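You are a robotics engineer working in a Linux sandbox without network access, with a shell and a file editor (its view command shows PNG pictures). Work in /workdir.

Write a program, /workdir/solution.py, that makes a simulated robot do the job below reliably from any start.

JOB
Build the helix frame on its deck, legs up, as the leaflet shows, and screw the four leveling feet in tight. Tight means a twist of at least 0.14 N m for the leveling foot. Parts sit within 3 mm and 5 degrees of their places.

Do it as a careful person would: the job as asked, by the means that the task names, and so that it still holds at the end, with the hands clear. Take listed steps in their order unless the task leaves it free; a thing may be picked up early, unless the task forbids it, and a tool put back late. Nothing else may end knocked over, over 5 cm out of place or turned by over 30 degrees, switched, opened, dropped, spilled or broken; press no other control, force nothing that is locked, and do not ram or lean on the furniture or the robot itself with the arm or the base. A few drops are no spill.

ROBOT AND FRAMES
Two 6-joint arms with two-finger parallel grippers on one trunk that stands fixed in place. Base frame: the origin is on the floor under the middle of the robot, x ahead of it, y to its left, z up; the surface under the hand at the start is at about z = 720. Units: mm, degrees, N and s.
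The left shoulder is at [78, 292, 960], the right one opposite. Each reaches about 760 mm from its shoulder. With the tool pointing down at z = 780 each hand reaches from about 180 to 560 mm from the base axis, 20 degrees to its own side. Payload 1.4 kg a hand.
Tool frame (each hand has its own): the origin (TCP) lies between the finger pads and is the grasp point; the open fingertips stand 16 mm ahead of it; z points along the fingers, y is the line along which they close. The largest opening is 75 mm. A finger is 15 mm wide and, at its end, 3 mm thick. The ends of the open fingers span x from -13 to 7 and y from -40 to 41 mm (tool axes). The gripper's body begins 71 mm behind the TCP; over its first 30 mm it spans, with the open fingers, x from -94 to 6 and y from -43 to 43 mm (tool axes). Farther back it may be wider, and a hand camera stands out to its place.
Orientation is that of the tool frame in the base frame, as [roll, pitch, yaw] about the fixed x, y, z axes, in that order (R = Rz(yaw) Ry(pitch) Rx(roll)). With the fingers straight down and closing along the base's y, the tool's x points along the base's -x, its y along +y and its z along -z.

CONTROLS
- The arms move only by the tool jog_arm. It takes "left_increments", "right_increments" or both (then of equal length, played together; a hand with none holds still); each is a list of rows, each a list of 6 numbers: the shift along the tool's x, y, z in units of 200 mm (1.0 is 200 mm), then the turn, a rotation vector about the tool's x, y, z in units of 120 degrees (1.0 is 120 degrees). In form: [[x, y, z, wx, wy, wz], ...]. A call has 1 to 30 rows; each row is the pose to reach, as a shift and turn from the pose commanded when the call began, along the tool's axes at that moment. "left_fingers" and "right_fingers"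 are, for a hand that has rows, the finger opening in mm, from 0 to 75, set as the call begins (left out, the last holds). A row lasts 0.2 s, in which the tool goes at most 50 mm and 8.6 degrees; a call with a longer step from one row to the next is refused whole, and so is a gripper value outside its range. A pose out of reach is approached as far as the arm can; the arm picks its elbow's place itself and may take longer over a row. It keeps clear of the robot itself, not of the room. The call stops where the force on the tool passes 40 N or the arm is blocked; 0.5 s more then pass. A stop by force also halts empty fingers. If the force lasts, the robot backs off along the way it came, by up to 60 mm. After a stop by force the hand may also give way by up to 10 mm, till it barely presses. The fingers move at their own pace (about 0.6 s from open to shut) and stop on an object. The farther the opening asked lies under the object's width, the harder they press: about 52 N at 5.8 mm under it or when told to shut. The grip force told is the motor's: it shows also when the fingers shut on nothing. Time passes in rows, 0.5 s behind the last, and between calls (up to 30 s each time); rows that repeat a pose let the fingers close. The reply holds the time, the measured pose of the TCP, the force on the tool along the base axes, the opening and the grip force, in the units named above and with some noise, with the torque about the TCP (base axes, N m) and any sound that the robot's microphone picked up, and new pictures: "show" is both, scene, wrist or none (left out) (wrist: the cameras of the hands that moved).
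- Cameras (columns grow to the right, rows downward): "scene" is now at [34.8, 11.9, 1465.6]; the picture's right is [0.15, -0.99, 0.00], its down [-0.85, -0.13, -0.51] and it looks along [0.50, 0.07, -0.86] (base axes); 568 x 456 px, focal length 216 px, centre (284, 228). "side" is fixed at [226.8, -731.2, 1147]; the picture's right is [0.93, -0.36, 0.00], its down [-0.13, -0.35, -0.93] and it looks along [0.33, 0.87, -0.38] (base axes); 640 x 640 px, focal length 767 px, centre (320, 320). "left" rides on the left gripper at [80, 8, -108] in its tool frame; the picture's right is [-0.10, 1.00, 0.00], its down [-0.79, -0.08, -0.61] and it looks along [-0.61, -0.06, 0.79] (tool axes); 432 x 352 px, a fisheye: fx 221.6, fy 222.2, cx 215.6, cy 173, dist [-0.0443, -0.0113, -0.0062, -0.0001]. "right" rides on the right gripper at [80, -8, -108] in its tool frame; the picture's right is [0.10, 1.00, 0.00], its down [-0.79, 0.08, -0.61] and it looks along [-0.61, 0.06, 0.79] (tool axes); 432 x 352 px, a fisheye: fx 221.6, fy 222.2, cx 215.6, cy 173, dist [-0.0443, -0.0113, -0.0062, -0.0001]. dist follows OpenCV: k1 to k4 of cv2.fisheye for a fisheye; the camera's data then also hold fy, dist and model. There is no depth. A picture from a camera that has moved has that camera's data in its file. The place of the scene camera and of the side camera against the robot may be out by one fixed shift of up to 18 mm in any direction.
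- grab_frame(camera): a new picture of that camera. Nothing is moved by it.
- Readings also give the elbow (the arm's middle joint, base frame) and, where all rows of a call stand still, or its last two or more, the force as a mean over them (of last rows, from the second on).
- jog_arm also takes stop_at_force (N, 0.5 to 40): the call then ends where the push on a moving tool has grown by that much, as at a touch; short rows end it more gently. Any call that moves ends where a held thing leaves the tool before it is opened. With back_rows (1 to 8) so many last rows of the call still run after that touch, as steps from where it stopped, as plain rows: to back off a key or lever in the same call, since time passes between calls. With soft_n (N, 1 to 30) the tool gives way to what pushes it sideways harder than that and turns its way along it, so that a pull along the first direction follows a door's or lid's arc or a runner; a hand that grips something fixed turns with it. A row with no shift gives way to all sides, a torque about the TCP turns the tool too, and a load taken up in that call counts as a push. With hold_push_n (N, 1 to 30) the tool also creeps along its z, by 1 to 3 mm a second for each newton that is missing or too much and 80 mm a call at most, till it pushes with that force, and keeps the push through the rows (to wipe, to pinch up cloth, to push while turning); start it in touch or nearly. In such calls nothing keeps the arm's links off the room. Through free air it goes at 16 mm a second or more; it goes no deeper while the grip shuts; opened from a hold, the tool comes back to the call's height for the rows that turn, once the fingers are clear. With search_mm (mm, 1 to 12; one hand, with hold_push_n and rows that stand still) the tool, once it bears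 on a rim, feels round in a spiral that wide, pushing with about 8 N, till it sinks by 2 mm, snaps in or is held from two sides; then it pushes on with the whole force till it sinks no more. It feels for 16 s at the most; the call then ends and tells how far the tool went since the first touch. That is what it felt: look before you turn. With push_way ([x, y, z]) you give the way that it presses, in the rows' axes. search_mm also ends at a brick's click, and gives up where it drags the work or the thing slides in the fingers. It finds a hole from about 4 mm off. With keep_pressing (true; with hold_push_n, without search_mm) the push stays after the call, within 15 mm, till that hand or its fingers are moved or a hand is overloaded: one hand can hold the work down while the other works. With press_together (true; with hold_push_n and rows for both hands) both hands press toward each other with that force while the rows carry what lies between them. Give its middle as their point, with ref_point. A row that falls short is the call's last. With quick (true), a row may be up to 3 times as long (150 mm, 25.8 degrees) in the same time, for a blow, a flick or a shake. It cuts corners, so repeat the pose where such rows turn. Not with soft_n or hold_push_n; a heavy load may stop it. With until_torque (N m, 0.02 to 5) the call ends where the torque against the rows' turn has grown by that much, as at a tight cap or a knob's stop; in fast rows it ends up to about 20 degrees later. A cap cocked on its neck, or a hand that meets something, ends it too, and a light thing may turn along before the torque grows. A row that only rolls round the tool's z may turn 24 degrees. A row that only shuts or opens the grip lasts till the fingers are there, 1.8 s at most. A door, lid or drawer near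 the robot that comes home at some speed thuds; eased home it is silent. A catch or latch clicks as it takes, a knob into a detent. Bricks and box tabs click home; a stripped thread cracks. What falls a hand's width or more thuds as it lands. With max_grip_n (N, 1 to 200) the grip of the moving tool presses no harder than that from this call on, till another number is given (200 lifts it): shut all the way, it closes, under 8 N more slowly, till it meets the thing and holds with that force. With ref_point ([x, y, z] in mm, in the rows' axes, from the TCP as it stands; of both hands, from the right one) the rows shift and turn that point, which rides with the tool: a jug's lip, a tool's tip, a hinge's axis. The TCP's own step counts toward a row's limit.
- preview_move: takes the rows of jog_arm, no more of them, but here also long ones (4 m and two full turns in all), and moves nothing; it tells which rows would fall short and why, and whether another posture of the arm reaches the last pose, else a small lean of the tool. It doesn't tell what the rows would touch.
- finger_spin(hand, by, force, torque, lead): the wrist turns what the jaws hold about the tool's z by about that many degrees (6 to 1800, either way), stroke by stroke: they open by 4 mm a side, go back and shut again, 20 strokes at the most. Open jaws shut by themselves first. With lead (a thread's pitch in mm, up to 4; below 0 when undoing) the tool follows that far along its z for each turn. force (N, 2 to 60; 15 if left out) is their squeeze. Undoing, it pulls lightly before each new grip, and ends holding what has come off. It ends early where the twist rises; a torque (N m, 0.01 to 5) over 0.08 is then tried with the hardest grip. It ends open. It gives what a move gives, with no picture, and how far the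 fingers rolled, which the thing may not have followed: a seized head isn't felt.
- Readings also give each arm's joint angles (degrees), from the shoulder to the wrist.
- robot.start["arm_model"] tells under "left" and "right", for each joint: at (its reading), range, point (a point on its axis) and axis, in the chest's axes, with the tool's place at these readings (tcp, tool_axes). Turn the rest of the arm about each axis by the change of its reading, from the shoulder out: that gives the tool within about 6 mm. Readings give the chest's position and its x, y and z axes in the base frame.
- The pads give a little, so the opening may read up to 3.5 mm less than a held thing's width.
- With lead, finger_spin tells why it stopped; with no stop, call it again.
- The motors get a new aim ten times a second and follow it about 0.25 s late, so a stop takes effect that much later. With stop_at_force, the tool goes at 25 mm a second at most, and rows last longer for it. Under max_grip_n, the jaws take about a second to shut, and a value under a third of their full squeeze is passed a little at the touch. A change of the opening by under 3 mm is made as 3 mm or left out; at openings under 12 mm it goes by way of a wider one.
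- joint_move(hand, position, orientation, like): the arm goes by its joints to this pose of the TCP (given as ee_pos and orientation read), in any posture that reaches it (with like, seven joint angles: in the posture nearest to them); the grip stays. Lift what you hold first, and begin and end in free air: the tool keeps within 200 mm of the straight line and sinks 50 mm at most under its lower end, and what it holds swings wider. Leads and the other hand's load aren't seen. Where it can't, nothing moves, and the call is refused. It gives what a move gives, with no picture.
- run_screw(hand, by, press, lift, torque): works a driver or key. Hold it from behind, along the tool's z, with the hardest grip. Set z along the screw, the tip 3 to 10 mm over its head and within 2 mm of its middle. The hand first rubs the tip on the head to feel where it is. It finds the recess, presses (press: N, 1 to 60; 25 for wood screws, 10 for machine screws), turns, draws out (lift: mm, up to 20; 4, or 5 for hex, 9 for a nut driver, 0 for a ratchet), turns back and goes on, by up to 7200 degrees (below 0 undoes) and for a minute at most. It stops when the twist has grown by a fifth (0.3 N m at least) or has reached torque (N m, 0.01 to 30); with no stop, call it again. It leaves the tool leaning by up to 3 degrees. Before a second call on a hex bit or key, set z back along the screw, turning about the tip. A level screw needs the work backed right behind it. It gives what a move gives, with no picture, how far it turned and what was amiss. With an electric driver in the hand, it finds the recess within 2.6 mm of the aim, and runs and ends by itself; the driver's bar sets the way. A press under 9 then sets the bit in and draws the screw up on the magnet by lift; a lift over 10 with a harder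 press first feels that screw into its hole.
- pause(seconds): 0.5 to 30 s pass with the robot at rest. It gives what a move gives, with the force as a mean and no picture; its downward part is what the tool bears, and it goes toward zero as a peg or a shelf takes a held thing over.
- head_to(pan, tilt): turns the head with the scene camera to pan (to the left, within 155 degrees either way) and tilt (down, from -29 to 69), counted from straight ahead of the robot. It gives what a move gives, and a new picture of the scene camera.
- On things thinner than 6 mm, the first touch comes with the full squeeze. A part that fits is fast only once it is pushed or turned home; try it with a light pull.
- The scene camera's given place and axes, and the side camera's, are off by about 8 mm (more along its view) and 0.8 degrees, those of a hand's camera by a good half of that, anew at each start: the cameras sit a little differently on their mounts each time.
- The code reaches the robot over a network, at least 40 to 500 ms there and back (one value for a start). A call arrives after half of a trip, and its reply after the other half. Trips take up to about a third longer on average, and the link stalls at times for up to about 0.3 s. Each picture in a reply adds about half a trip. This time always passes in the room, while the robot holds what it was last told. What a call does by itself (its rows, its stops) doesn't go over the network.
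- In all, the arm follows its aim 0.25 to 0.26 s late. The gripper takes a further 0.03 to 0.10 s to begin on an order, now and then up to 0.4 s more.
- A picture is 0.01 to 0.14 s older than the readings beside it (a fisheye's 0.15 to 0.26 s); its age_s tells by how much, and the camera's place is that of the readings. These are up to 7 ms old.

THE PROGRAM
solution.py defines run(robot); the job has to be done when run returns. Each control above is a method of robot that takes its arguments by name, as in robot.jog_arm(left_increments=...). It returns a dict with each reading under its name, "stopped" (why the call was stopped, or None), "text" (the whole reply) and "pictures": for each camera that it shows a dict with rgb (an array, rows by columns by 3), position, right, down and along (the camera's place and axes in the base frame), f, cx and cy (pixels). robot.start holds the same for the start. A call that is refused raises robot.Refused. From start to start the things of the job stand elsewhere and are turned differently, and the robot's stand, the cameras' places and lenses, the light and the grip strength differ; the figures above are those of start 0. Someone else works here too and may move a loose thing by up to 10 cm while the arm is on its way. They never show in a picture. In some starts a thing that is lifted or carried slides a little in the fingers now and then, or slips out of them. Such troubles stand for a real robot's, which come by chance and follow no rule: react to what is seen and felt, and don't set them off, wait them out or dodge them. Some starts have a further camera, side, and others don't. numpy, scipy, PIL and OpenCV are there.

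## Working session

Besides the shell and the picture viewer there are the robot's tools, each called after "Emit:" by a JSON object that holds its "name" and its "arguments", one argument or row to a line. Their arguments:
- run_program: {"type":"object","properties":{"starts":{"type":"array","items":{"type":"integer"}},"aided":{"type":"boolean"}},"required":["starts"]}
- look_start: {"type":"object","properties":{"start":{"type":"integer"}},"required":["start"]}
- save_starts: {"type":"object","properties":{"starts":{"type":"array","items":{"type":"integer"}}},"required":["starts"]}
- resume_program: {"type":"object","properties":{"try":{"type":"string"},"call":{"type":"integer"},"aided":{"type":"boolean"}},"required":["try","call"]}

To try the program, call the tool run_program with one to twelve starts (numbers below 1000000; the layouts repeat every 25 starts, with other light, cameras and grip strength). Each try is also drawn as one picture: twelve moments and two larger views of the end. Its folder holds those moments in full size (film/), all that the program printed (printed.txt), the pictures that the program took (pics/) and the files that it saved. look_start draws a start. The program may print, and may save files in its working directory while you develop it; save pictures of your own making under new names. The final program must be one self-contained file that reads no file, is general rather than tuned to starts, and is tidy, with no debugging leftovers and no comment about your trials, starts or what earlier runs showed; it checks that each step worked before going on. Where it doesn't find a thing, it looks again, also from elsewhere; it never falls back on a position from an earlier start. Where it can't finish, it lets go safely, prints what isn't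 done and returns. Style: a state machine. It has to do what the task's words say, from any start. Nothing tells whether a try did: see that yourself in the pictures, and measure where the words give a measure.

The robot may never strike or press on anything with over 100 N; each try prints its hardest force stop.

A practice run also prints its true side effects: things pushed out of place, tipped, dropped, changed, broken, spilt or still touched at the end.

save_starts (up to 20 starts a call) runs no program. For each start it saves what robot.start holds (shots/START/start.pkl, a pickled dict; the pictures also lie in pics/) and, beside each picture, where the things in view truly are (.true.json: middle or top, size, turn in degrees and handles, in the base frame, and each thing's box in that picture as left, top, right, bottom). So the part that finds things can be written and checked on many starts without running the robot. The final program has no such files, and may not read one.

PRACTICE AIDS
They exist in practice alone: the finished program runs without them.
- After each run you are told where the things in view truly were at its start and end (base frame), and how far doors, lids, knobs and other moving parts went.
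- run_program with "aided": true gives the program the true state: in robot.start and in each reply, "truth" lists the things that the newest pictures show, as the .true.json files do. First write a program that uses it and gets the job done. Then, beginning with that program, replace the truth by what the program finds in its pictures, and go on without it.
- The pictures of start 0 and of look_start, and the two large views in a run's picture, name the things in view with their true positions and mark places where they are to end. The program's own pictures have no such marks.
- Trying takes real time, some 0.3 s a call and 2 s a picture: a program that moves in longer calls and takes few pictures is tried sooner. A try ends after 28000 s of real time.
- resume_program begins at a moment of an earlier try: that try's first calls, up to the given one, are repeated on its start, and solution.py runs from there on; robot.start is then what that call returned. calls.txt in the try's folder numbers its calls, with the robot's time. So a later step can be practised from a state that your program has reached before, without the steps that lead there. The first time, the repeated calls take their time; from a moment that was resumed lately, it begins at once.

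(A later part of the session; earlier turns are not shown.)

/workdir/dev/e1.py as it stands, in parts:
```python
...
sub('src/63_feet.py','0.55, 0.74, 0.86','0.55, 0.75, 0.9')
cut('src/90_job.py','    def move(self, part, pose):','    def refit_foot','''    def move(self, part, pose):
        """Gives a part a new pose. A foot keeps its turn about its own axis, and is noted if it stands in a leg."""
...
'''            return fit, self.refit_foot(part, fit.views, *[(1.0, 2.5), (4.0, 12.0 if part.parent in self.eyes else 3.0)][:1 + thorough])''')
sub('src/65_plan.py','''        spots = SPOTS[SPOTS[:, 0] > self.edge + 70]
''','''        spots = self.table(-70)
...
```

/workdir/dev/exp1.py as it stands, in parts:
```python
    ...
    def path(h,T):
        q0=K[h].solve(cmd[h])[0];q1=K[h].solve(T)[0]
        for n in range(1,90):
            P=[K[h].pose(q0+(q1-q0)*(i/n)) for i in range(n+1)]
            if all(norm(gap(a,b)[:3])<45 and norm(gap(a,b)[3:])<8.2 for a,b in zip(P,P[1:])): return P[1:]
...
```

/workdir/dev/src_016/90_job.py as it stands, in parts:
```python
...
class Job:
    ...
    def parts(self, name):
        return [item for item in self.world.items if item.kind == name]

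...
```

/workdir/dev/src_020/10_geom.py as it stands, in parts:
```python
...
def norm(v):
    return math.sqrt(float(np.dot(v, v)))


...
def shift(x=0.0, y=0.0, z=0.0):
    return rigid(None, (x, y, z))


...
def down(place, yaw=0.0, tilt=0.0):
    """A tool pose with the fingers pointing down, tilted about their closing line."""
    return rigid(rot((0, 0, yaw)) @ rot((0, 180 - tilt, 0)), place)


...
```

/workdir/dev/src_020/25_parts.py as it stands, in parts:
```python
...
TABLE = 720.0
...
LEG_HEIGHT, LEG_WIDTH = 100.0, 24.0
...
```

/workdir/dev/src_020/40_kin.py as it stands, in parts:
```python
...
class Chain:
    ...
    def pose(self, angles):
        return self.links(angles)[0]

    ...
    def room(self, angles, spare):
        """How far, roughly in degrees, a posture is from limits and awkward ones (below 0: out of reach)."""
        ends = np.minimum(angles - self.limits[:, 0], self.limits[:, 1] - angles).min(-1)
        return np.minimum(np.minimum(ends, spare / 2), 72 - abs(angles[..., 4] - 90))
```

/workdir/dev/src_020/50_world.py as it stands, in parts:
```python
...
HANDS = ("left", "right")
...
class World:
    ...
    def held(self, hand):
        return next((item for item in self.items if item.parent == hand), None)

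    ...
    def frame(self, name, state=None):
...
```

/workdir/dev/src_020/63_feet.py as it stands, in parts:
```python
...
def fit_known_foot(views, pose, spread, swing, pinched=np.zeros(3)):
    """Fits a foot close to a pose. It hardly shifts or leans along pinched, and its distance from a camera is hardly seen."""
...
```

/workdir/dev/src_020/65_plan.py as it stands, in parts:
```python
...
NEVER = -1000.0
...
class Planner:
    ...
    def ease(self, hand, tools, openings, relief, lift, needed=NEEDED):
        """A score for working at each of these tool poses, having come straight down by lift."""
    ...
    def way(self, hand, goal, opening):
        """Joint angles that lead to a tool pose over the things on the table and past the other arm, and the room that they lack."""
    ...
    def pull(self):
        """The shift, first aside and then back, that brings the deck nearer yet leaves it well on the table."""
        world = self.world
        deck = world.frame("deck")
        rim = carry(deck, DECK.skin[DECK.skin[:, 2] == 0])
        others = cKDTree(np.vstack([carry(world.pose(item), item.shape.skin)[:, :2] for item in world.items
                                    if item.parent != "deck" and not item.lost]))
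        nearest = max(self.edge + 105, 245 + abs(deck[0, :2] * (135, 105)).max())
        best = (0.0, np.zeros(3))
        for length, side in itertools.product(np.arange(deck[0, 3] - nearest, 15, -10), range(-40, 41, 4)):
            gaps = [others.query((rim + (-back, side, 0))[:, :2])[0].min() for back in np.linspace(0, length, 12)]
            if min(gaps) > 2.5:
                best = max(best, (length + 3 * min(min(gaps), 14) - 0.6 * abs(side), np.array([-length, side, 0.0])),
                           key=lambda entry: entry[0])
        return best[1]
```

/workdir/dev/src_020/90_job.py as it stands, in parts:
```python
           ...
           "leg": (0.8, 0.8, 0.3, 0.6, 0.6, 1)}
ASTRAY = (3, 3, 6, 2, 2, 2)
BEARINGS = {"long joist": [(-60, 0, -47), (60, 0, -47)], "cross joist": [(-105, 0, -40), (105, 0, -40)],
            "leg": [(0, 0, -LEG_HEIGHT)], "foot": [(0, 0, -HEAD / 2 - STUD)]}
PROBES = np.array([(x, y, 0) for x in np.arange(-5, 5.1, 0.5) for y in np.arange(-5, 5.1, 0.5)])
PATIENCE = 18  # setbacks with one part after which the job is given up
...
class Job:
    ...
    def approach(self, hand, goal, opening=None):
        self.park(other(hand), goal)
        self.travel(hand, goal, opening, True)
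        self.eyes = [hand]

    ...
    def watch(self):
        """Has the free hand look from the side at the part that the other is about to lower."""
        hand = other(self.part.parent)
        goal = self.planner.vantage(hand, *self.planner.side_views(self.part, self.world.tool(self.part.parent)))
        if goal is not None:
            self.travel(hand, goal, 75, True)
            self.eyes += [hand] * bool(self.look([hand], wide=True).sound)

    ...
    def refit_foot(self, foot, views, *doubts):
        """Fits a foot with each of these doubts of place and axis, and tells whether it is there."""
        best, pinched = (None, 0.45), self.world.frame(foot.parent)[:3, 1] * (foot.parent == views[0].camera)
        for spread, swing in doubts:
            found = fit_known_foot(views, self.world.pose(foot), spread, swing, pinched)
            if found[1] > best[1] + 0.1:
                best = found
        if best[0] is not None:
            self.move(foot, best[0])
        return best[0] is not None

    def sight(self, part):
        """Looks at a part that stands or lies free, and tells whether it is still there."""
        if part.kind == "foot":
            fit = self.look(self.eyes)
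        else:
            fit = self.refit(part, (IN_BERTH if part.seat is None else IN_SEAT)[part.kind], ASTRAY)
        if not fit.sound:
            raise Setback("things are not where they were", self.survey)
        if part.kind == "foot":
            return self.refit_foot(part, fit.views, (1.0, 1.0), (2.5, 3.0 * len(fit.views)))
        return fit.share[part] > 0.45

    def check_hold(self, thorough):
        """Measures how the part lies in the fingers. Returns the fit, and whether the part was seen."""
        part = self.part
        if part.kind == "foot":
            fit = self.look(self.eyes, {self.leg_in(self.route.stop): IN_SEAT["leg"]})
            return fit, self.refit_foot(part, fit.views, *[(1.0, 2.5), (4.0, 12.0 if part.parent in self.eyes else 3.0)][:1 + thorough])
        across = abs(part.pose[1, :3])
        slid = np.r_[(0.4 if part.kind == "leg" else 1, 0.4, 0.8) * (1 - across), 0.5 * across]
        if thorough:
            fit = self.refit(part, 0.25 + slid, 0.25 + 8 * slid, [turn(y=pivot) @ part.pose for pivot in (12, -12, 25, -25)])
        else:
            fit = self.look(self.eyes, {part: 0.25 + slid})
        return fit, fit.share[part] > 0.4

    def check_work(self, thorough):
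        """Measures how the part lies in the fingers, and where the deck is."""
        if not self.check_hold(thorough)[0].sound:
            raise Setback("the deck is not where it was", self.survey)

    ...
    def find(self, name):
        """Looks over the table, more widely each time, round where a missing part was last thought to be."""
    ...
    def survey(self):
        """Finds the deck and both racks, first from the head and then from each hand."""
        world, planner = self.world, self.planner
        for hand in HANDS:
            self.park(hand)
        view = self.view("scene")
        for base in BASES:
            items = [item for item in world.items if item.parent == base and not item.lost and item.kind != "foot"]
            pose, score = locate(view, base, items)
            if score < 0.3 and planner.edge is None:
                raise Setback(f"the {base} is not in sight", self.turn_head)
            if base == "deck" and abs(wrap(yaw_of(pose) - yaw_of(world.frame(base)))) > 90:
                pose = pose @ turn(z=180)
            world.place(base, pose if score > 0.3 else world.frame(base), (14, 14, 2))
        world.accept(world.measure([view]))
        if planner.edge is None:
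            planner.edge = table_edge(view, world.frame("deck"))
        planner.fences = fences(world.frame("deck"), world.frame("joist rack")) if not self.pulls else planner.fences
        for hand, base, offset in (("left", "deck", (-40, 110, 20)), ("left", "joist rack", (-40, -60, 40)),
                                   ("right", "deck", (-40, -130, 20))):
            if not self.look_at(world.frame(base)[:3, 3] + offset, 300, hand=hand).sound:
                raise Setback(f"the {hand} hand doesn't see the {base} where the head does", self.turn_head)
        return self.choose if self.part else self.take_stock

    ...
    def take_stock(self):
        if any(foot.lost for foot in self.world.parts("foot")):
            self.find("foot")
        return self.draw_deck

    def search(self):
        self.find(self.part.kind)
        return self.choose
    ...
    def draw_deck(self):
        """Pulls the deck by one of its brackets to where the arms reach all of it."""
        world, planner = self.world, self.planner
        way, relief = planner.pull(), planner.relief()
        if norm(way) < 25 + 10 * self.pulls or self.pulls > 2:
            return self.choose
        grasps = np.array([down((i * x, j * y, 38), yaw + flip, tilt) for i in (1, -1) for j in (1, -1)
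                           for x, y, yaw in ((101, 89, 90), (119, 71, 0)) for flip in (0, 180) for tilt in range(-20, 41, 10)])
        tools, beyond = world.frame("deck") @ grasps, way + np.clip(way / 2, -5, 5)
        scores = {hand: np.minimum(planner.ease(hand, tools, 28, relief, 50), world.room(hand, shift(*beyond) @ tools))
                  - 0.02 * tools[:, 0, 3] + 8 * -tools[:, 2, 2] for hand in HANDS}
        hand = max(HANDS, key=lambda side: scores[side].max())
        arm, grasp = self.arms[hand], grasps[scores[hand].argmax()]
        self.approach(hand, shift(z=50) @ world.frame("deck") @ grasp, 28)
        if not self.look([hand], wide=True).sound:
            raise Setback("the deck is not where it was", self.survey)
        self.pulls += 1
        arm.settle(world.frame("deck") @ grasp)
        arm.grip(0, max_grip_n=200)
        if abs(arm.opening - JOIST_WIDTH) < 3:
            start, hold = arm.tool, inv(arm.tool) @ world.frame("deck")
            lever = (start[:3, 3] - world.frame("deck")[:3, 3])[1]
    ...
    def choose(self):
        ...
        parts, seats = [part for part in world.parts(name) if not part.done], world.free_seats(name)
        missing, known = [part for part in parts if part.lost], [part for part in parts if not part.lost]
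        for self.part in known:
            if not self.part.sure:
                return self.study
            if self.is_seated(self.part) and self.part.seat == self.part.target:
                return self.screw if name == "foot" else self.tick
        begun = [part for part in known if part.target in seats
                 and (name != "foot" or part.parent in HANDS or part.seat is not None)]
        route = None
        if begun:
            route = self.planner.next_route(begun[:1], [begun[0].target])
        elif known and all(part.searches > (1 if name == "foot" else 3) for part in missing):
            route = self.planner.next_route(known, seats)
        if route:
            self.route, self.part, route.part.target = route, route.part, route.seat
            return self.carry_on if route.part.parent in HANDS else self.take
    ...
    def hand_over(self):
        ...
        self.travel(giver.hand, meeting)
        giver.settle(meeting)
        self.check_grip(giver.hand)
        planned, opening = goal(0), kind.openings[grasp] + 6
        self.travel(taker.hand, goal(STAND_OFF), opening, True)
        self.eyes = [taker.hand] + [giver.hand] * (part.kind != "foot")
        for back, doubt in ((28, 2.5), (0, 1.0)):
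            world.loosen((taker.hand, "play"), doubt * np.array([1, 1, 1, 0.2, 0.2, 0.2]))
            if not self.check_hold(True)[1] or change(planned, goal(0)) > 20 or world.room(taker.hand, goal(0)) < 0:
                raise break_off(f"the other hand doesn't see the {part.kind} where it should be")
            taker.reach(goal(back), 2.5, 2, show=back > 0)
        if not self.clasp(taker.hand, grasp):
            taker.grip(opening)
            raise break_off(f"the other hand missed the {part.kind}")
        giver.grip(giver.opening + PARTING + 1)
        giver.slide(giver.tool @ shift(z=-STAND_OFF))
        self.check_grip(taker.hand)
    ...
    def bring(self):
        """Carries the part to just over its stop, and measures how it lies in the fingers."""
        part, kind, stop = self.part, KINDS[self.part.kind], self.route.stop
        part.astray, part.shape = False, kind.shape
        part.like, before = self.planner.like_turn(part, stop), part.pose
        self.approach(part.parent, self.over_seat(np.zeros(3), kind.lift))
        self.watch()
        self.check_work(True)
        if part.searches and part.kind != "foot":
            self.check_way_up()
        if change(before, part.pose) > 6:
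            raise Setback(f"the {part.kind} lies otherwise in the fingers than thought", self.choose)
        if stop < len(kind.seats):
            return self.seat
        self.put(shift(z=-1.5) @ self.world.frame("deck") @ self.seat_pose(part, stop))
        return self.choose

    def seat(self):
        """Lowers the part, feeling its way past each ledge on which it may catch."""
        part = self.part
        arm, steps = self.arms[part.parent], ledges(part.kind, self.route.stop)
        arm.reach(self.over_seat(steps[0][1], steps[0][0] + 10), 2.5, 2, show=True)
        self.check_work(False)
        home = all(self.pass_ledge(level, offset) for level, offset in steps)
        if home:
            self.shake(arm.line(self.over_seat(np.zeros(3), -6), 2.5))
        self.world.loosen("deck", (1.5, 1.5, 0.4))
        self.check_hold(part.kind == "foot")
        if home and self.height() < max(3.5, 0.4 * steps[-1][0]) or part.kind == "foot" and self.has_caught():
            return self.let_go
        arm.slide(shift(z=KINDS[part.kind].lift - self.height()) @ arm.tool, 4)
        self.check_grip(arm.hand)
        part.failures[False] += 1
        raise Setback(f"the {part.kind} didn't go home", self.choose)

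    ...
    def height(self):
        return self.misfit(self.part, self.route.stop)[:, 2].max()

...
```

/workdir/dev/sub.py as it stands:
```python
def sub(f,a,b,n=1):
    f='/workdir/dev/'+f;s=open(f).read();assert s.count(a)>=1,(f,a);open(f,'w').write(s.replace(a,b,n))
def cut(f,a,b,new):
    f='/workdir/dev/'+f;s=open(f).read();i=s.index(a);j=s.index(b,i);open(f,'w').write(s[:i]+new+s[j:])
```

```bash
cd /workdir/dev; cat src/50_world.py; cat src/60_arm.py; cat src/70_screw.py
```

```text
# ---------------------------------------------------------------- what is known about the scene

HANDS = ("left", "right")
BASES = ("deck", "joist rack", "leg rack")
SAG = np.array([0, 0.08, 0.05, 0.7, 0.3, 0.3])  # degrees that each joint yields per N m, unseen by its motor
TRUNK = (130, 840)  # front and top of the robot's own plate, from which the arms keep their distance
PLAY = np.array([0.9, 0.9, 0.9, 0.25, 0.25, 0.25])  # error of the tool's pose that is new at each place
DOUBTS = {
    **{(hand, key): sigma for hand in HANDS for key, sigma in (
        ("zero", [1.0, 1.2, 1.2, 2.4, 1.8, 1.8]), ("sag", [0, 0.08, 0.15, 0.3, 0.3, 0.3]), ("base", [10, 6, 4]),
        ("mount", [4, 4, 4.5, 0.3, 0.3, 0.3]), ("play", PLAY))},
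    "scene": [8, 8, 8, 0.6, 0.6, 0.6],
    **{base: [0, 0, 0] for base in BASES},
}


def other(hand):
    return HANDS[hand == "left"]


class Item:
    """A shape with its pose in a parent frame: the deck, a rack or a hand."""

    def __init__(self, kind, shape, parent, pose, lost=False):
        self.kind, self.shape, self.parent, self.pose = kind, shape, parent, pose
        self.seat = self.target = None  # the seat on the deck that it stands in, and the one that it is meant for
        self.like = np.eye(4)  # which of its like turns it has in the seat
        self.width = 0.0  # the opening at which the fingers took it
        self.turned = 0.0  # how far it has been screwed in
        self.shunned = 0.0  # for each grasp, how much speaks against trying it again
        self.failures = collections.Counter()  # how often, in this grasp, it failed to be seated or handed over
        self.searches = 0  # how often it has been searched for since it got lost
        self.sure, self.done, self.lost, self.astray = True, False, lost, lost


class World:
    """A Kalman filter over the arms' errors, the cameras' mounts and the places of deck and racks."""

    def __init__(self, start):
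        ends = np.cumsum([len(sigma) for sigma in DOUBTS.values()])
        self.slots = {key: slice(end - len(sigma), end) for (key, sigma), end in zip(DOUBTS.items(), ends)}
        self.mean = np.zeros(ends[-1])
        self.cov = np.diag(np.concatenate(list(DOUBTS.values())) ** 2)
        self.chains = {hand: Chain(start["arm_model"][hand], np.array(start["chest position"])) for hand in HANDS}
        self.angles, self.openings, self.items, self.stops = {}, {}, [], 0
        self.read(start)
        self.mounts = {hand: inv(self.chains[hand].pose(self.angles[hand])) @ View(start["pictures"][hand]).given
                       for hand in HANDS}
        self.scene_camera = View(start["pictures"]["scene"]).given

    def read(self, reply):
        self.stops += bool(reply.get("stopped"))
        for hand in HANDS:
            angles = self.chains[hand].sharpen(np.array(reply[hand + "_joint angles"])[JOINTS],
                                               rigid(from_euler(reply[hand + "_orientation"]), reply[hand + "_ee_pos"]))
            kept = math.exp(-norm(angles - self.angles.get(hand, angles)) / 15)
            at = self.slots[hand, "play"]
            self.mean[at] *= kept
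            self.cov[at] *= kept
            self.cov[:, at] *= kept
            self.cov[at, at] += np.diag(PLAY ** 2 * (1.03 - kept ** 2))
            self.angles[hand], self.openings[hand] = angles, reply[hand + "_opening"]

    def place(self, base, pose, sigma=(10, 10, 2)):
        at = self.slots[base]
        self.mean[at] = pose[0, 3], pose[1, 3], yaw_of(pose)
        self.cov[at] = self.cov[:, at] = 0
        self.loosen(base, sigma)

    def loosen(self, base, sigma):
        self.cov[self.slots[base], self.slots[base]] += np.diag(np.square(sigma, dtype=float))

    def _bent(self, hand, angles, state):
        sag = (SAG + state[self.slots[hand, "sag"]]) * self.chains[hand].weight(angles)
        return state[self.slots[hand, "zero"]] + sag

    def _offset(self, hand, state):
        return state[self.slots[hand, "play"]] + np.r_[state[self.slots[hand, "base"]], 0, 0, 0]

    def tool(self, hand, angles=None, state=None):
        """The true pose of the tool at these readings."""
        angles = self.angles[hand] if angles is None else angles
        state = self.mean if state is None else state
        return nudge(self.chains[hand].pose(angles + self._bent(hand, angles, state)), self._offset(hand, state))

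    def tools(self, hand, path):
        """Nearly the true poses of the tool along a path of readings."""
        bent = np.linspace(*(self._bent(hand, angles, self.mean) for angles in path[[0, -1]]), len(path))
        return shift(*self._offset(hand, self.mean)[:3]) @ self.chains[hand].poses(path + bent)

    def joints(self, hand):
        return self.chains[hand].links(self.angles[hand])[1] + self.mean[self.slots[hand, "base"]]

    def held(self, hand):
        return next((item for item in self.items if item.parent == hand), None)

    def parts(self, name):
        return [item for item in self.items if item.kind == name]

    def free_seats(self, name):
        parts = self.parts(name)
        return [seat for seat in range(len(parts)) if not any(part.done and part.seat == seat for part in parts)]

    def _solved(self, hand, poses):
        offset, poses = self._offset(hand, self.mean), np.array(poses)
        poses[..., :3, :3] = rot(-offset[3:]) @ poses[..., :3, :3]
        poses[..., :3, 3] -= offset[:3]
        return self.chains[hand].solve(poses)

    def readings(self, hand, pose):
        """The joint readings at which the tool truly has this pose."""
        angles = self._solved(hand, pose)[0]
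        return angles - self._bent(hand, angles, self.mean)

    def room(self, hand, poses):
        """How easily the arm reaches each of these poses (below 0: not at all)."""
        angles, spare = self._solved(hand, poses)
        angles = angles - self.mean[self.slots[hand, "zero"]]
        hull = carry_all(np.asarray(poses), HAND_CORNERS)[..., ::2] - self.mean[self.slots[hand, "base"]][::2]
        off_trunk = np.linalg.norm(np.maximum(hull - TRUNK, 0), axis=-1).min(-1)
        chain = self.chains[hand]
        return np.min([chain.room(angles, spare), angles[..., 2] - chain.crook - 12, off_trunk - 44], 0)

    def spare(self, hand, poses):
        """The length of arm that is left to stretch at each of these poses."""
        return self._solved(hand, poses)[1]

    def balls(self, hand, poses):
        """Middles and radii of balls that cover the arm, the hand and what it holds, at each of these tool poses."""
        held = self.held(hand)
        finger = FINGER_BALLS + (0, (held.width if held else 75) / 2, 0, 0)
        load = [(*point, 10) for point in carry(held.pose, held.shape.skin[::4])] if held else []
        balls = np.vstack([HAND_BALLS, finger, finger * (1, -1, 1, 1), *load])
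        bones = self.chains[hand].bones(self._solved(hand, poses)[0]) + self.mean[self.slots[hand, "base"]]
        middles = np.concatenate([LIMB_BALLS @ bones, carry_all(poses, balls[:, :3])], -2)
        return middles, np.r_[[LIMB_RADIUS] * len(LIMB_BALLS), balls[:, 3]]

    def gaps(self, hand, poses, rivals):
        """The gap between each ball of this arm and each of the other, whose tool is at rivals."""
        (own, radii), (others, other_radii) = self.balls(hand, poses), self.balls(other(hand), rivals)
        return np.linalg.norm(own[..., None, :] - others[..., None, :, :], axis=-1) - radii[:, None] - other_radii

    def frame(self, name, state=None):
        state = self.mean if state is None else state
        if name in HANDS:
            return self.tool(name, state=state)
        if name in BASES:
            x, y, yaw = state[self.slots[name]]
            return planar(x, y, TABLE, yaw)
        if name == "scene camera":
            return nudge(self.scene_camera, state[self.slots["scene"]])
        if name == "table":
            return shift(z=TABLE)
        hand = name.split()[0]
        return self.tool(hand, state=state) @ nudge(self.mounts[hand], state[self.slots[hand, "mount"]])

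    def pose(self, item):
        return self.frame(item.parent) @ item.pose

    def attach(self, item, parent):
        item.pose, item.parent = inv(self.frame(parent)) @ self.pose(item), parent

    def view(self, reply, camera):
        view = View(reply["pictures"][camera])
        view.camera = camera
        if camera == "scene":
            self.scene_camera = view.given
        view.pose = self.frame(camera + " camera")
        for hand in HANDS:
            if hand == camera:
                mask_hand(view, self.tool(hand), self.openings[hand])
            else:
                mask_arm(view, self.joints(hand), self.tool(hand), self.openings[hand])
        return view

    def _sensitivity(self, names):
        """How the named frames shift and turn with the state."""
        blocks = []
        for name in names:
            block, pose, owner = np.zeros((6, len(self.mean))), self.frame(name), name.replace(" camera", "")
            for key, at in self.slots.items():
                if owner in (key, key[0]):
                    for i in range(at.start, at.stop):
                        state = self.mean.copy()
                        state[i] += 0.01
                        block[:, i] = gap(pose, self.frame(name, state)) / 0.01
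            blocks.append(block)
        return np.vstack(blocks)

    def _cast(self, view, free):
        """The items that matter in a view, each with the shape to trace and the weight of its edges."""
        cast = []
        for item in self.items:
            points = carry(self.pose(item), item.shape.skin)
            if item in free or item.kind == "deck" or not item.lost and view.clear(view.pixels(points), view.inside).any():
                near = view.camera == "scene" or np.linalg.norm(points - view.pose[:3, 3], axis=1).min() < 330
                weight = 1.0 if item in free or item.parent == "deck" else 0.5 * near * (item.parent in BASES)
                shape = item.shape if item.parent in BASES else item.shape.whole
                cast.append((item, shape, weight * (len(shape.points) > 0)))
        if view.camera in HANDS and not self.held(view.camera) and self.openings[view.camera] > 15:
            cast += [(Item("finger", finger, view.camera, shift(y=side * self.openings[view.camera] / 2)), finger, 0.3)
                     for side, finger in FINGERS.items()]
        return cast

    def measure(self, views, free=None, wide=False):
        """Fits all that the views show. free maps items to how far their own poses may be off.

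        Returns the fit, with the share and the amount of each item's edges that were found.
        """
        free = free or {}
        casts = [self._cast(view, free) for view in views]
        names = sorted({view.camera + " camera" for view in views} | {role[0].parent for cast in casts for role in cast})
        poses = [self.frame(name) for name in names]
        link = self._sensitivity(names)
        variance, modes = np.linalg.eigh(link @ self.cov @ link.T)
        modes, variance = modes[:, variance > 1e-5], variance[variance > 1e-5]
        count, root = len(variance), modes * np.sqrt(variance)

        def own_pose(item, x):
            if item not in free:
                return item.pose
            at = count + 6 * list(free).index(item)
            return item.pose @ twist(x[at:at + 6] * np.asarray(free[item]))

        def layout(x):
            frames = dict(zip(names, map(nudge, poses, (root @ x[:count]).reshape(-1, 6))))
            eyes = [inv(frames[view.camera + " camera"]) for view in views]
            return [[(shape, eye @ frames[item.parent] @ own_pose(item, x), weight) for item, shape, weight in cast]
                    for eye, cast in zip(eyes, casts)]

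        fit = Fit(views, layout, np.ones(count + 6 * len(free)))
        if wide or fit.refine().support(view=0)[0] < 0.72:
            fit.x[:] = 0
            fit.search(1.3, 30 if wide else 16)
        (share, amount), (joint_share, joint_amount) = fit.support(view=0), fit.support()
        fit.sound = share > 0.55 and amount > 60 or share > 0.45 and joint_share > 0.65 and joint_amount > 150
        fit.share, fit.amount = {}, {}
        for item in self.items:
            traces = [t for v, t in fit.traces if casts[v][t.index][0] is item]
            fit.amount[item] = sum((t.trust * t.good).sum() for t in traces)
            fit.share[item] = fit.amount[item] / (sum(t.trust.sum() for t in traces) + 1e-6)
        fit.gain = self.cov @ link.T @ modes / np.sqrt(variance)
        fit.poses = {item: own_pose(item, fit.x) for item in free if fit.share[item] > 0.4}
        return fit

    def accept(self, fit):
        """Takes a fit into the estimate if it is sound."""
        if fit.sound:
            count = fit.gain.shape[1]
            self.mean += fit.gain @ fit.x[:count]
            self.cov += fit.gain @ (np.linalg.inv(fit.normal)[:count, :count] - np.eye(count)) @ fit.gain.T
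            for item, pose in fit.poses.items():
                item.pose = pose
            for view in fit.views:
                view.pose = self.frame(view.camera + " camera")
            for base in BASES:
                self.loosen(base, (0.3, 0.3, 0.06))
        return fit
# ---------------------------------------------------------------- moving an arm

SHAKE = np.array([0.3, 1.2, -1.1, 1.0, 0.6, 0.7])  # a swing, in degrees, that just frees each joint from its friction
DRAG = np.array([0.25, 0.9, 0.3, 0.55, 0.5, 0.35])  # how far friction holds each joint behind its aim
CALM = [*np.linspace(1.6, 0.6, 13), 0]  # swings that die away


class Arm:
    """Sends rows to one arm, and keeps track of the joint angles that its motors aim at."""

    def __init__(self, robot, world, hand):
        self.robot, self.world, self.hand = robot, world, hand
        self.chain = world.chains[hand]
        self.aim, self.synced = world.angles[hand], None
        self.droop = np.array([0, -0.08, -0.25, 0.15, 0, 0])
        self.reply = robot.start

    @property
    def angles(self):
        return self.world.angles[self.hand]

    @property
    def tool(self):
        return self.world.tool(self.hand)

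    @property
    def opening(self):
        return self.world.openings[self.hand]

    @property
    def sure(self):
        """Whether the aim is known exactly: a stop of either arm resets it to where the tool is."""
        return self.synced == self.world.stops and abs(self.aim - self.angles).max() < 2.5

    def take(self, reply):
        self.reply = reply
        self.world.read(reply)
        if reply["stopped"]:
            self.aim = self.angles
        return reply

    def jump(self, angles):
        """A move by the joints in free air, after which the aim is known exactly."""
        pose = self.chain.pose(angles)
        reply = self.robot.joint_move(hand=self.hand, position=pose[:3, 3].tolist(),
                                      orientation=to_euler(pose[:3, :3]).tolist(), like=np.insert(angles, 2, 0).tolist())
        self.aim, self.synced = angles, self.world.stops
        return self.take(reply)

    def rows(self, aims):
        back = inv(self.chain.pose(self.aim))
        steps = [back @ self.chain.pose(aim) for aim in aims]
        return [[*(step[:3, 3] / 200).tolist(), *(rotvec(step[:3, :3]) / 120).tolist()] for step in steps]

    def spaced(self, aims, most):
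        """The aims, with more between them wherever a step would exceed most (mm, degrees) or rush a joint."""
        out, last = [], self.aim
        for aim in aims:
            for count in itertools.count(1 + int(abs(aim - last).max() / (1.2 * most[1]))):
                poses = [self.chain.pose(q) for q in np.linspace(last, aim, count + 1)]
                steps = np.array([gap(a, b) for a, b in zip(poses, poses[1:])]).reshape(-1, 2, 3)
                if (np.linalg.norm(steps, axis=2) < most).all():
                    break
            out += list(np.linspace(last, aim, count + 1)[1:])
            last = aim
        return out

    def play(self, aims, fingers=None, show=False, **options):
        aims = self.spaced(aims, (44, 20 if options.get("quick") else 8.2))
        if fingers is not None:
            options[self.hand + "_fingers"] = float(fingers)
        for first in range(0, len(aims), 30):
            part = aims[first:first + 30]
            if show and first + 30 >= len(aims):
                options["show"] = "wrist"
            options[self.hand + "_increments"] = self.rows(part)
            reply = self.robot.jog_arm(**options)
            self.aim = part[-1]
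            if self.take(reply)["stopped"]:
                break
        return self.reply

    def aims(self, poses):
        return [self.world.readings(self.hand, pose) + self.droop for pose in poses]

    def shaken(self, poses, sizes=1.2):
        """Aims that swing about these poses, so that friction leaves no joint behind."""
        sizes = np.broadcast_to(sizes, len(poses)) * (-1) ** np.arange(len(poses))
        return [aim + SHAKE * size for aim, size in zip(self.aims(poses), sizes)]

    def led(self, poses):
        """Aims that run ahead of these poses by as much as friction holds each joint back."""
        aims = np.array(self.aims(poses))
        return list(aims + DRAG * np.tanh(np.gradient(aims, axis=0) / 0.15))

    def line(self, goal, step=12.0, start=None):
        """An even number of poses along the straight way from the tool, or from start, to goal."""
        start = self.tool if start is None else start
        way = gap(start, goal)
        count = 2 * max(1, math.ceil(max(norm(way[:3]) / step, norm(way[3:]) / 5) / 2))
        return [nudge(start, way * (k + 1) / count) for k in range(count)]

    def slide(self, goal, step=8.0, **options):
        """Goes straight to a pose, shaking itself free of friction, and stands still there."""
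        line = self.line(goal, step)
        return self.play(self.shaken(line + [goal] * 2, [1.2] * len(line) + [0, 0]), **options)

    def settle(self, goal, step=6.0, **options):
        """Goes straight to a pose in free air, comes to rest on it, and learns how far the arm droops there."""
        line = self.line(goal, step) if norm(gap(self.tool, goal)[:3]) > step else []
        reply = self.play(self.shaken(line + [goal] * len(CALM), [1.2] * len(line) + CALM), **options)
        miss = self.world.readings(self.hand, goal) - self.angles
        if abs(miss).max() < 1.0:
            self.droop = self.droop + 0.35 * miss
        return reply

    def reach(self, goal, near=1.5, tries=3, **options):
        """Settles again and again, aiming against its miss, till it is near a pose. Returns the miss in mm."""
        bias = np.zeros(6)
        for _ in range(tries):
            stopped = self.settle(nudge(goal, bias), **options)["stopped"]
            miss = gap(self.tool, goal)
            if stopped or norm(miss[:3]) < near:
                break
            bias += 0.4 * miss
        return norm(miss[:3])

    def relax(self):
        """Takes the aim back to where the tool is, so that it neither pushes nor pulls."""
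        return self.play(self.shaken([self.tool] * 5, [1.2, 1.0, 0.8, 0.6, 0]))

    def grip(self, opening, **options):
        return self.play([self.aim] * 3, fingers=opening, **options)

    def torque(self, point):
        """The torque, in N m, that acts on the tool about the plumb line through a point."""
        lever = (self.tool[:3, 3] - point) / 1000
        return self.reply[self.hand + "_torque"][2] + np.cross(lever, self.reply[self.hand + "_contact_force"])[2]
# ---------------------------------------------------------------- turning a foot

TURNS = 1440.0  # degrees that a foot takes to run down its thread


class Turner:
    """Turns the foot in a leg about its own axis with one hand; yaws falls clockwise over one stroke."""

    def __init__(self, arm, foot, leg, tilt, yaws):
        self.arm, self.foot, self.leg, self.tilt, self.yaws = arm, foot, leg, tilt, yaws
        self.yaw, self.idling = yaws[0], [0.05]

    @property
    def top(self):
        return self.arm.world.pose(self.leg)[:3, 3]

    @property
    def grips(self):
        return abs(self.arm.opening - 2 * HEAD_RADIUS + 1.5) < 3.5 and not self.arm.reply["stopped"]

    @property
    def twist(self):
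        return self.arm.torque(self.top)

    @property
    def strain(self):
        """The twist, in N m, beyond what the wrist and the thread take while the foot runs freely."""
        return self.twist - np.median(self.idling)

    def tool(self, rise=0.0, yaw=None):
        height = HEAD / 2 + THREAD * max(0.0, 1 - self.foot.turned / TURNS) + 0.085 * self.tilt + rise
        return shift(*self.top + height * EZ) @ head_grasp(self.yaw if yaw is None else yaw, self.tilt, 3.5)

    def sweep(self, yaw, rise):
        yaws, self.yaw = np.linspace(self.yaw, yaw, 3 + int(abs(yaw - self.yaw) / 16)), yaw
        return self.arm.led([self.tool(rise, step) for step in yaws])[1:]

    def go_back(self, yaw):
        """Swings the open fingers to a yaw, and takes a picture there."""
        aims = self.sweep(yaw, 3)
        self.arm.play(aims + self.arm.shaken([self.tool()] * 9, [*np.linspace(1.5, 0.6, 8), 0]), show=True, quick=True)

    def turn(self, by):
        self.foot.turned += by
        aims = self.sweep(self.yaw - by, -2)
        self.arm.play(aims if by > 5 else aims[-1:], quick=True)

    def release(self):
        self.arm.play(self.arm.shaken([shift(z=1.5) @ self.arm.tool] * 3, [1, 1, 0]), fingers=50)
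```

```bash
cd /workdir/dev; cat > /tmp/e.py <<'EOF'
import sys; sys.path.insert(0,'/workdir/dev')
from sub import *
J='src/90_job.py'
sub(J,'''            self.find("foot")
        return self.draw_deck
''','''            self.find("foot")
        for foot in self.world.parts("foot"):
            foot.sure = False  # it gets a close look when its turn has come
        return self.draw_deck
''')
sub(J,'''fit_known_foot(views, self.world.pose(foot), spread, swing, pinched)''','''fit_known_foot(views, self.world.pose(foot), spread, swing, pinched * (swing < 20))''')
sub(J,'''            return self.refit_foot(part, fit.views, (1.0, 1.0), (2.5, 3.0 * len(fit.views)))
''','''            return self.refit_foot(part, fit.views, (1.0, 1.0), (2.5, 3.0 * len(fit.views)), *[ASKEW] * (part.seat is not None))
''')
sub(J,'''        """Measures how the part lies in the fingers. Returns the fit, and whether the part was seen."""
''','''        """Measures how the part lies in the fingers, the more widely the more thorough (0 to 2).

        Returns the fit, and whether the part was seen.
        """
''')
sub(J,'''            return fit, self.refit_foot(part, fit.views, *[(1.0, 2.5), (4.0, 12.0 if part.parent in self.eyes else 3.0)][:1 + thorough])
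''','''            doubts = (1.0, 2.5), (4.0, 12.0 if part.parent in self.eyes else 3.0), ASKEW
            return fit, self.refit_foot(part, fit.views, *doubts[:1 + thorough])
''')
sub(J,'''ASTRAY = (3, 3, 6, 2, 2, 2)
''','''ASTRAY = (3, 3, 6, 2, 2, 2)
ASKEW = (4.0, 30.0)  # the widest doubt of a foot's place and axis
HOME = {"long joist": 3.5, "cross joist": 8, "leg": 12, "foot": 2.6}  # the height over its seat below which a part is in
''')
sub(J,'''        self.watch()
        self.check_work(True)''','''        self.watch()
        self.check_work(2)''')
sub(J,'self.check_hold(True)[1]','self.check_hold(1)[1]')
sub(J,'self.check_work(False)','self.check_work(0)',5)
sub(J,'self.height() < max(3.5, 0.4 * steps[-1][0])','self.height() < HOME[part.kind]')
sub(J,'''                 and (name != "foot" or part.parent in HANDS or part.seat is not None)]''','''                 and (name != "foot" or part.parent in HANDS or world.pose(part)[2, 3] > TABLE + LEG_HEIGHT)]''')
sub(J,'return self.choose if self.part else self.take_stock','return self.draw_deck if self.part else self.take_stock')
cut(J,'''        way, relief = planner.pull(), planner.relief()
''','''        self.approach(hand, shift(z=50) @ world.frame("deck") @ grasp, 28)''','''        way = planner.pull()
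        hand, grasp = planner.handle(way)
        if hand is None or norm(way) < 25 + 10 * self.pulls or self.pulls > 2:
            return self.choose
        arm, beyond = self.arms[hand], way + np.clip(way / 2, -5, 5)
''')
P='src/65_plan.py'
sub(P,'''if item.parent != "deck" and not item.lost]))''','''if item.parent not in ("deck", *HANDS) and not item.lost]))''')
open('/workdir/dev/'+P,'a').write('''
    def handle(self, way):
        """A free hand, and its grasp of one of the deck's brackets, to pull the deck this way."""
        world, relief, best = self.world, self.relief(), (NEVER / 2, None, None)
        grasps = np.array([down((i * x, j * y, 38), yaw + flip, tilt) for i in (1, -1) for j in (1, -1)
                           for x, y, yaw in ((101, 89, 90), (119, 71, 0)) for flip in (0, 180) for tilt in range(-20, 41, 10)])
        tools = world.frame("deck") @ grasps
        for hand in (hand for hand in HANDS if not world.held(hand)):
            scores = np.minimum(self.ease(hand, tools, 28, relief, 50), world.room(hand, shift(*way) @ tools))
            scores -= 0.02 * tools[:, 0, 3] + 8 * tools[:, 2, 2]
            best = max(best, (scores.max(), hand, grasps[scores.argmax()]), key=lambda entry: entry[0])
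        return best[1:]
''')
EOF
python3 /tmp/e.py; grep -n "LEG_HEIGHT =\|LEG_HEIGHT,\|DECK_TOP" src/25_parts.py | head; cat src/25_parts.py | sed -n 1,144p
```

```text
4:DECK_TOP = 9.0
5:FRAME_TOP = DECK_TOP + 40
8:LEG_HEIGHT, LEG_WIDTH = 100.0, 24.0
20:    boxes = [box(span(0, 330), span(0, 270), (0, DECK_TOP))]
22:        boxes += [box((i * 96.5, i * 105.5), (j * 66.5, j * 99), (DECK_TOP, 41)),
23:                  box((i * 105.5, i * 129), (j * 66.5, j * 75.5), (DECK_TOP, 41))]
24:    slots = [box(span(x, 30.4), span(y, 9.3), (-1, DECK_TOP + 0.01)) for x in (-60, 60) for y in LONG_ROWS]
45:    leg = Shape([box(span(0, LEG_WIDTH), span(0, LEG_WIDTH), (-LEG_HEIGHT, 0))], step=2.5)
# ---------------------------------------------------------------- the parts of the kit

TABLE = 720.0
DECK_TOP = 9.0
FRAME_TOP = DECK_TOP + 40
LONG_ROWS, CROSS_ROWS = (-105.0, 0.0, 105.0), (-135.0, 0.0, 135.0)
POCKETS = [(x, y) for x in (-118.0, 118.0) for y in (-88.0, 88.0)]
LEG_HEIGHT, LEG_WIDTH = 100.0, 24.0
JOIST_WIDTH = 9.0
RACK_FLOOR = 6.0
HEAD, HEAD_RADIUS, STUD, STUD_RADIUS = 13.5, 15.0, 12.0, 4.0  # a foot's origin is the middle of its head
THREAD = 5.0  # how high a foot stands over its seat before it is turned


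def top_edges(points, along, face):
    return face[:, 2] > 0.5


def make_deck():
    boxes = [box(span(0, 330), span(0, 270), (0, DECK_TOP))]
    for i, j in itertools.product((1, -1), repeat=2):
        boxes += [box((i * 96.5, i * 105.5), (j * 66.5, j * 99), (DECK_TOP, 41)),
                  box((i * 105.5, i * 129), (j * 66.5, j * 75.5), (DECK_TOP, 41))]
    slots = [box(span(x, 30.4), span(y, 9.3), (-1, DECK_TOP + 0.01)) for x in (-60, 60) for y in LONG_ROWS]
    return Shape(boxes, slots, 3.0, lambda p: np.where(p[:, 2:] < 20, ORANGE, (0, 0.6, 0.8)), top_edges)


def make_joist(long):
    """A joist along x, with the origin in the middle of its top. Among other wood only its top shows well."""
    thick = span(0, JOIST_WIDTH)
    if long:
        boxes = [box(span(0, 320), thick, (-40, 0))] + [box(span(x, 30), thick, (-47, -40)) for x in (-60, 60)]
        notches = [box(span(x, 9.6), thick, (-20, 1)) for x in CROSS_ROWS]
    else:
        boxes = [box(span(0, 260), thick, (-40, 0))]
        notches = [box(span(x, 9.6), thick, (-41, -20)) for x in LONG_ROWS]
    joist = Shape(boxes, notches, 3.0, keep=lambda points, along, face: points[:, 2] > -0.1)
    joist.whole, joist.astray = Shape(boxes, notches, 3.0), Shape(boxes, notches, 3.0)
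    joist.astray.signed[:] = False
    return joist


def make_leg():
    """A leg with the origin in the middle of its top, where a grey insert with a dark hole sits."""
    leg = Shape([box(span(0, LEG_WIDTH), span(0, LEG_WIDTH), (-LEG_HEIGHT, 0))], step=2.5)
    leg.signed[:] = False
    leg.add_ring(9.2, (-0.6, 0, 0.8))
    leg.add_ring(4.15, np.negative(LIGHT))
    return leg


DECK, LEG = make_deck(), make_leg()
LONG_JOIST, CROSS_JOIST = make_joist(True), make_joist(False)
FOOT = Shape([box(span(0, a), span(0, b), span(0, HEAD)) for a, b in ((30, 12), (23, 23), (12, 30))]
             + [box(span(0, 2 * STUD_RADIUS), span(0, 2 * STUD_RADIUS), (-HEAD / 2 - STUD, 0))],
             keep=lambda p, along, face: np.zeros(len(p), bool))
JOIST_RACK = Shape([box(span(0, 340), span(0, 250), (0, RACK_FLOOR))], step=5.0, tint=ORANGE, keep=top_edges,
                   extras=[box(span(x, 20), span(0, 250), (0, 28)) for x in (-90, 90)])
LEG_RACK = Shape([box(span(0, 280), span(0, 200), (0, RACK_FLOOR)),
                  box(span(0, 260), span(-50, 50), (RACK_FLOOR, 22)),
                  box(span(0, 260), span(50, 24), (RACK_FLOOR, 22))],
                 step=4.0, tint=lambda p: np.where(p[:, 2:] < 10, ORANGE, LIGHT), keep=top_edges)
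JOIST_BERTHS = [("long joist" if i < 3 else "cross joist", shift(0, 42 * i - 105, 55)) for i in range(6)]
LEG_BERTHS = [shift(x, -50, RACK_FLOOR + LEG_HEIGHT) for x in (-105, -35, 35, 105)]

# ---------------------------------------------------------------- the gripper

FINGER_Z = [-52, -45, -30, -15, -10, -5, 5, 14]
FINGER_THICKNESS = [23.85, 21.3, 15.0, 8.65, 7.0, 6.2, 4.4, 2.75]
FINGER_FRONT = 6.5


def make_finger(side):
    """What the hand's camera sees of a finger's outline, with the pad at y = 0."""
    z = np.arange(13.5, -52, -1.5)
    outer = np.c_[z * 0 + FINGER_FRONT, side * np.interp(z, FINGER_Z, FINGER_THICKNESS), z]
    back = np.linspace((-12.7, 0, 6), (-27.8, 0, -16), 22)
    tip = np.linspace((FINGER_FRONT, side * 0.6, 14.6), (FINGER_FRONT, side * 1.4, 14.6), 3)
    lines = [(outer, EX, side * EY), (back, -side * EY, (-0.82, 0, 0.57)), (tip, EX, EZ)]
    along = np.vstack([np.gradient(line, axis=0) for line, _, _ in lines])
    face, flank = (np.vstack([np.tile(entry[i], (len(entry[0]), 1)) for entry in lines]) for i in (1, 2))
    along /= np.linalg.norm(along, axis=1)[:, None]
    return Outline(np.vstack([outer, back, tip]), along, face, flank, (-0.7, -0.55, -0.4), black=True)


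FINGERS = {side: make_finger(side) for side in (1, -1)}


def make_hand_points():
    """Points on the surface of one finger (pad at y = 0, outer side toward +y) and of the body."""
    z = np.array([16, 12, 7, 2, -4, -10, -17, -24, -31, -38, -44, -50, -60, -70])
    back = np.interp(z, [-70, -60, -48, -42, -30, -16, 6, 16], [-55, -102, -102, -80, -55, -33, -15, -8])
    thick = np.interp(z, FINGER_Z, FINGER_THICKNESS)
    finger = [(x, y, h) for h, b, t in zip(z, back, thick)
              for x in np.linspace(7, b, 2 + int((7 - b) / 10)) for y in np.linspace(0, t, 2 + int(t / 10))]
    body = [(x, y, h) for x in np.linspace(-94, 6, 6) for y in np.linspace(-46, 46, 6) for h in (-71, -100)]
    camera = [(x, y, h) for x in (72, 90, 108) for y in (-24, 0, 24) for h in (-98, -132)]
    stalk = [(x, 0, -116) for x in (10, 30, 50)]
    wrist = [(-44 + 32 * math.cos(a), 32 * math.sin(a), h) for a in np.arange(8) * math.pi / 4
             for h in (-125, -155, -190)]
    return np.array(finger, float), np.array(body + camera + stalk + wrist, float)


FINGER_POINTS, BODY_POINTS = make_hand_points()
FINGER_LAYERS = [FINGER_POINTS[np.isin(FINGER_POINTS[:, 2], levels)] for levels in itertools.pairwise(np.unique(FINGER_POINTS[:, 2]))]
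BALL = np.array([unit(np.array(corner)) for corner in itertools.product((-1, 0, 1), repeat=3) if any(corner)]) * 1.05
HAND_CORNERS = np.array([(x, side * y, z) for side in (1, -1) for x, y, z in (
    (7, 28, 16), (-10, 28, 16), (7, 48, -50), (-102, 48, -48), (-94, 46, -100), (108, 24, -98), (108, 24, -132))], float)
CAMERA = np.array([80.0, 0, -108])
HAND_BALLS = np.array([(-44, 0, -190, 38), (-44, 0, -140, 38), (90, 0, -115, 32), (35, 0, -116, 18),  # middle and radius
                       *((x, y, -80, 36) for x in (-68, -18) for y in (-22, 22))], float)
FINGER_BALLS = np.array([(-5, 2, -2, 20), (-20, 8, -38, 28), (-70, 8, -52, 26)], float)
LIMB_BALLS = np.vstack([np.linspace(*np.eye(5)[:2], 5, False), np.linspace(*np.eye(5)[1:3], 6), np.eye(5)[3:]])  # shares of the bones
LIMB_RADIUS = 45.0


def hand_points(opening):
    finger = FINGER_POINTS + (0, opening / 2, 0)
    return np.vstack([finger, finger * (1, -1, 1), BODY_POINTS])


def mask_hand(view, tool, opening):
    """Takes the hand that carries the camera out of the usable part of its picture."""
    mask = np.zeros(view.usable.shape, np.uint8)
    finger = FINGER_POINTS + (0, opening / 2, 0)
    body = np.array([(x, y, z) for x in (8, -94) for y in np.linspace(-52, 52, 5) for z in (-64, -150)])
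    for points in (finger, finger * (1, -1, 1), body):
        pixels = view.pixels(carry(tool, points))
        cv2.fillConvexPoly(mask, cv2.convexHull(np.rint(pixels).astype(np.int32)), 1)
    view.bar(np.where(cv2.dilate(mask, np.ones((5, 5), np.uint8)), 0, np.inf))


def mask_arm(view, joints, tool, opening):
    """Takes an arm that stands between the camera and the table out of the usable part of a picture."""
    eye, nearest, shapes = inv(view.pose), np.full(view.usable.shape, np.inf, np.float32), []
    limbs = np.vstack([np.linspace(a, b, 12) for a, b in zip(joints[:4], joints[1:5])])
    for middles, radius in ((limbs, 50), (carry(tool, BODY_POINTS), 14)):
        shapes += [middle + radius * BALL for middle in carry(eye, middles)]
    shapes += [carry(eye @ tool, (layer + (0, opening / 2, 0)) * (1, side, 1)) for layer in FINGER_LAYERS for side in (1, -1)]
    for far, shape in sorted(zip([np.linalg.norm(shape, axis=1).min() for shape in shapes], shapes), key=lambda entry: -entry[0]):
        if shape[:, 2].min() > 1:
            cv2.fillConvexPoly(nearest, cv2.convexHull(np.rint(view.project(shape)).astype(np.int32)), far)
    view.usable = view.usable & (ndimage.minimum_filter(nearest, 7) == np.inf)
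    view.bar(nearest)
```

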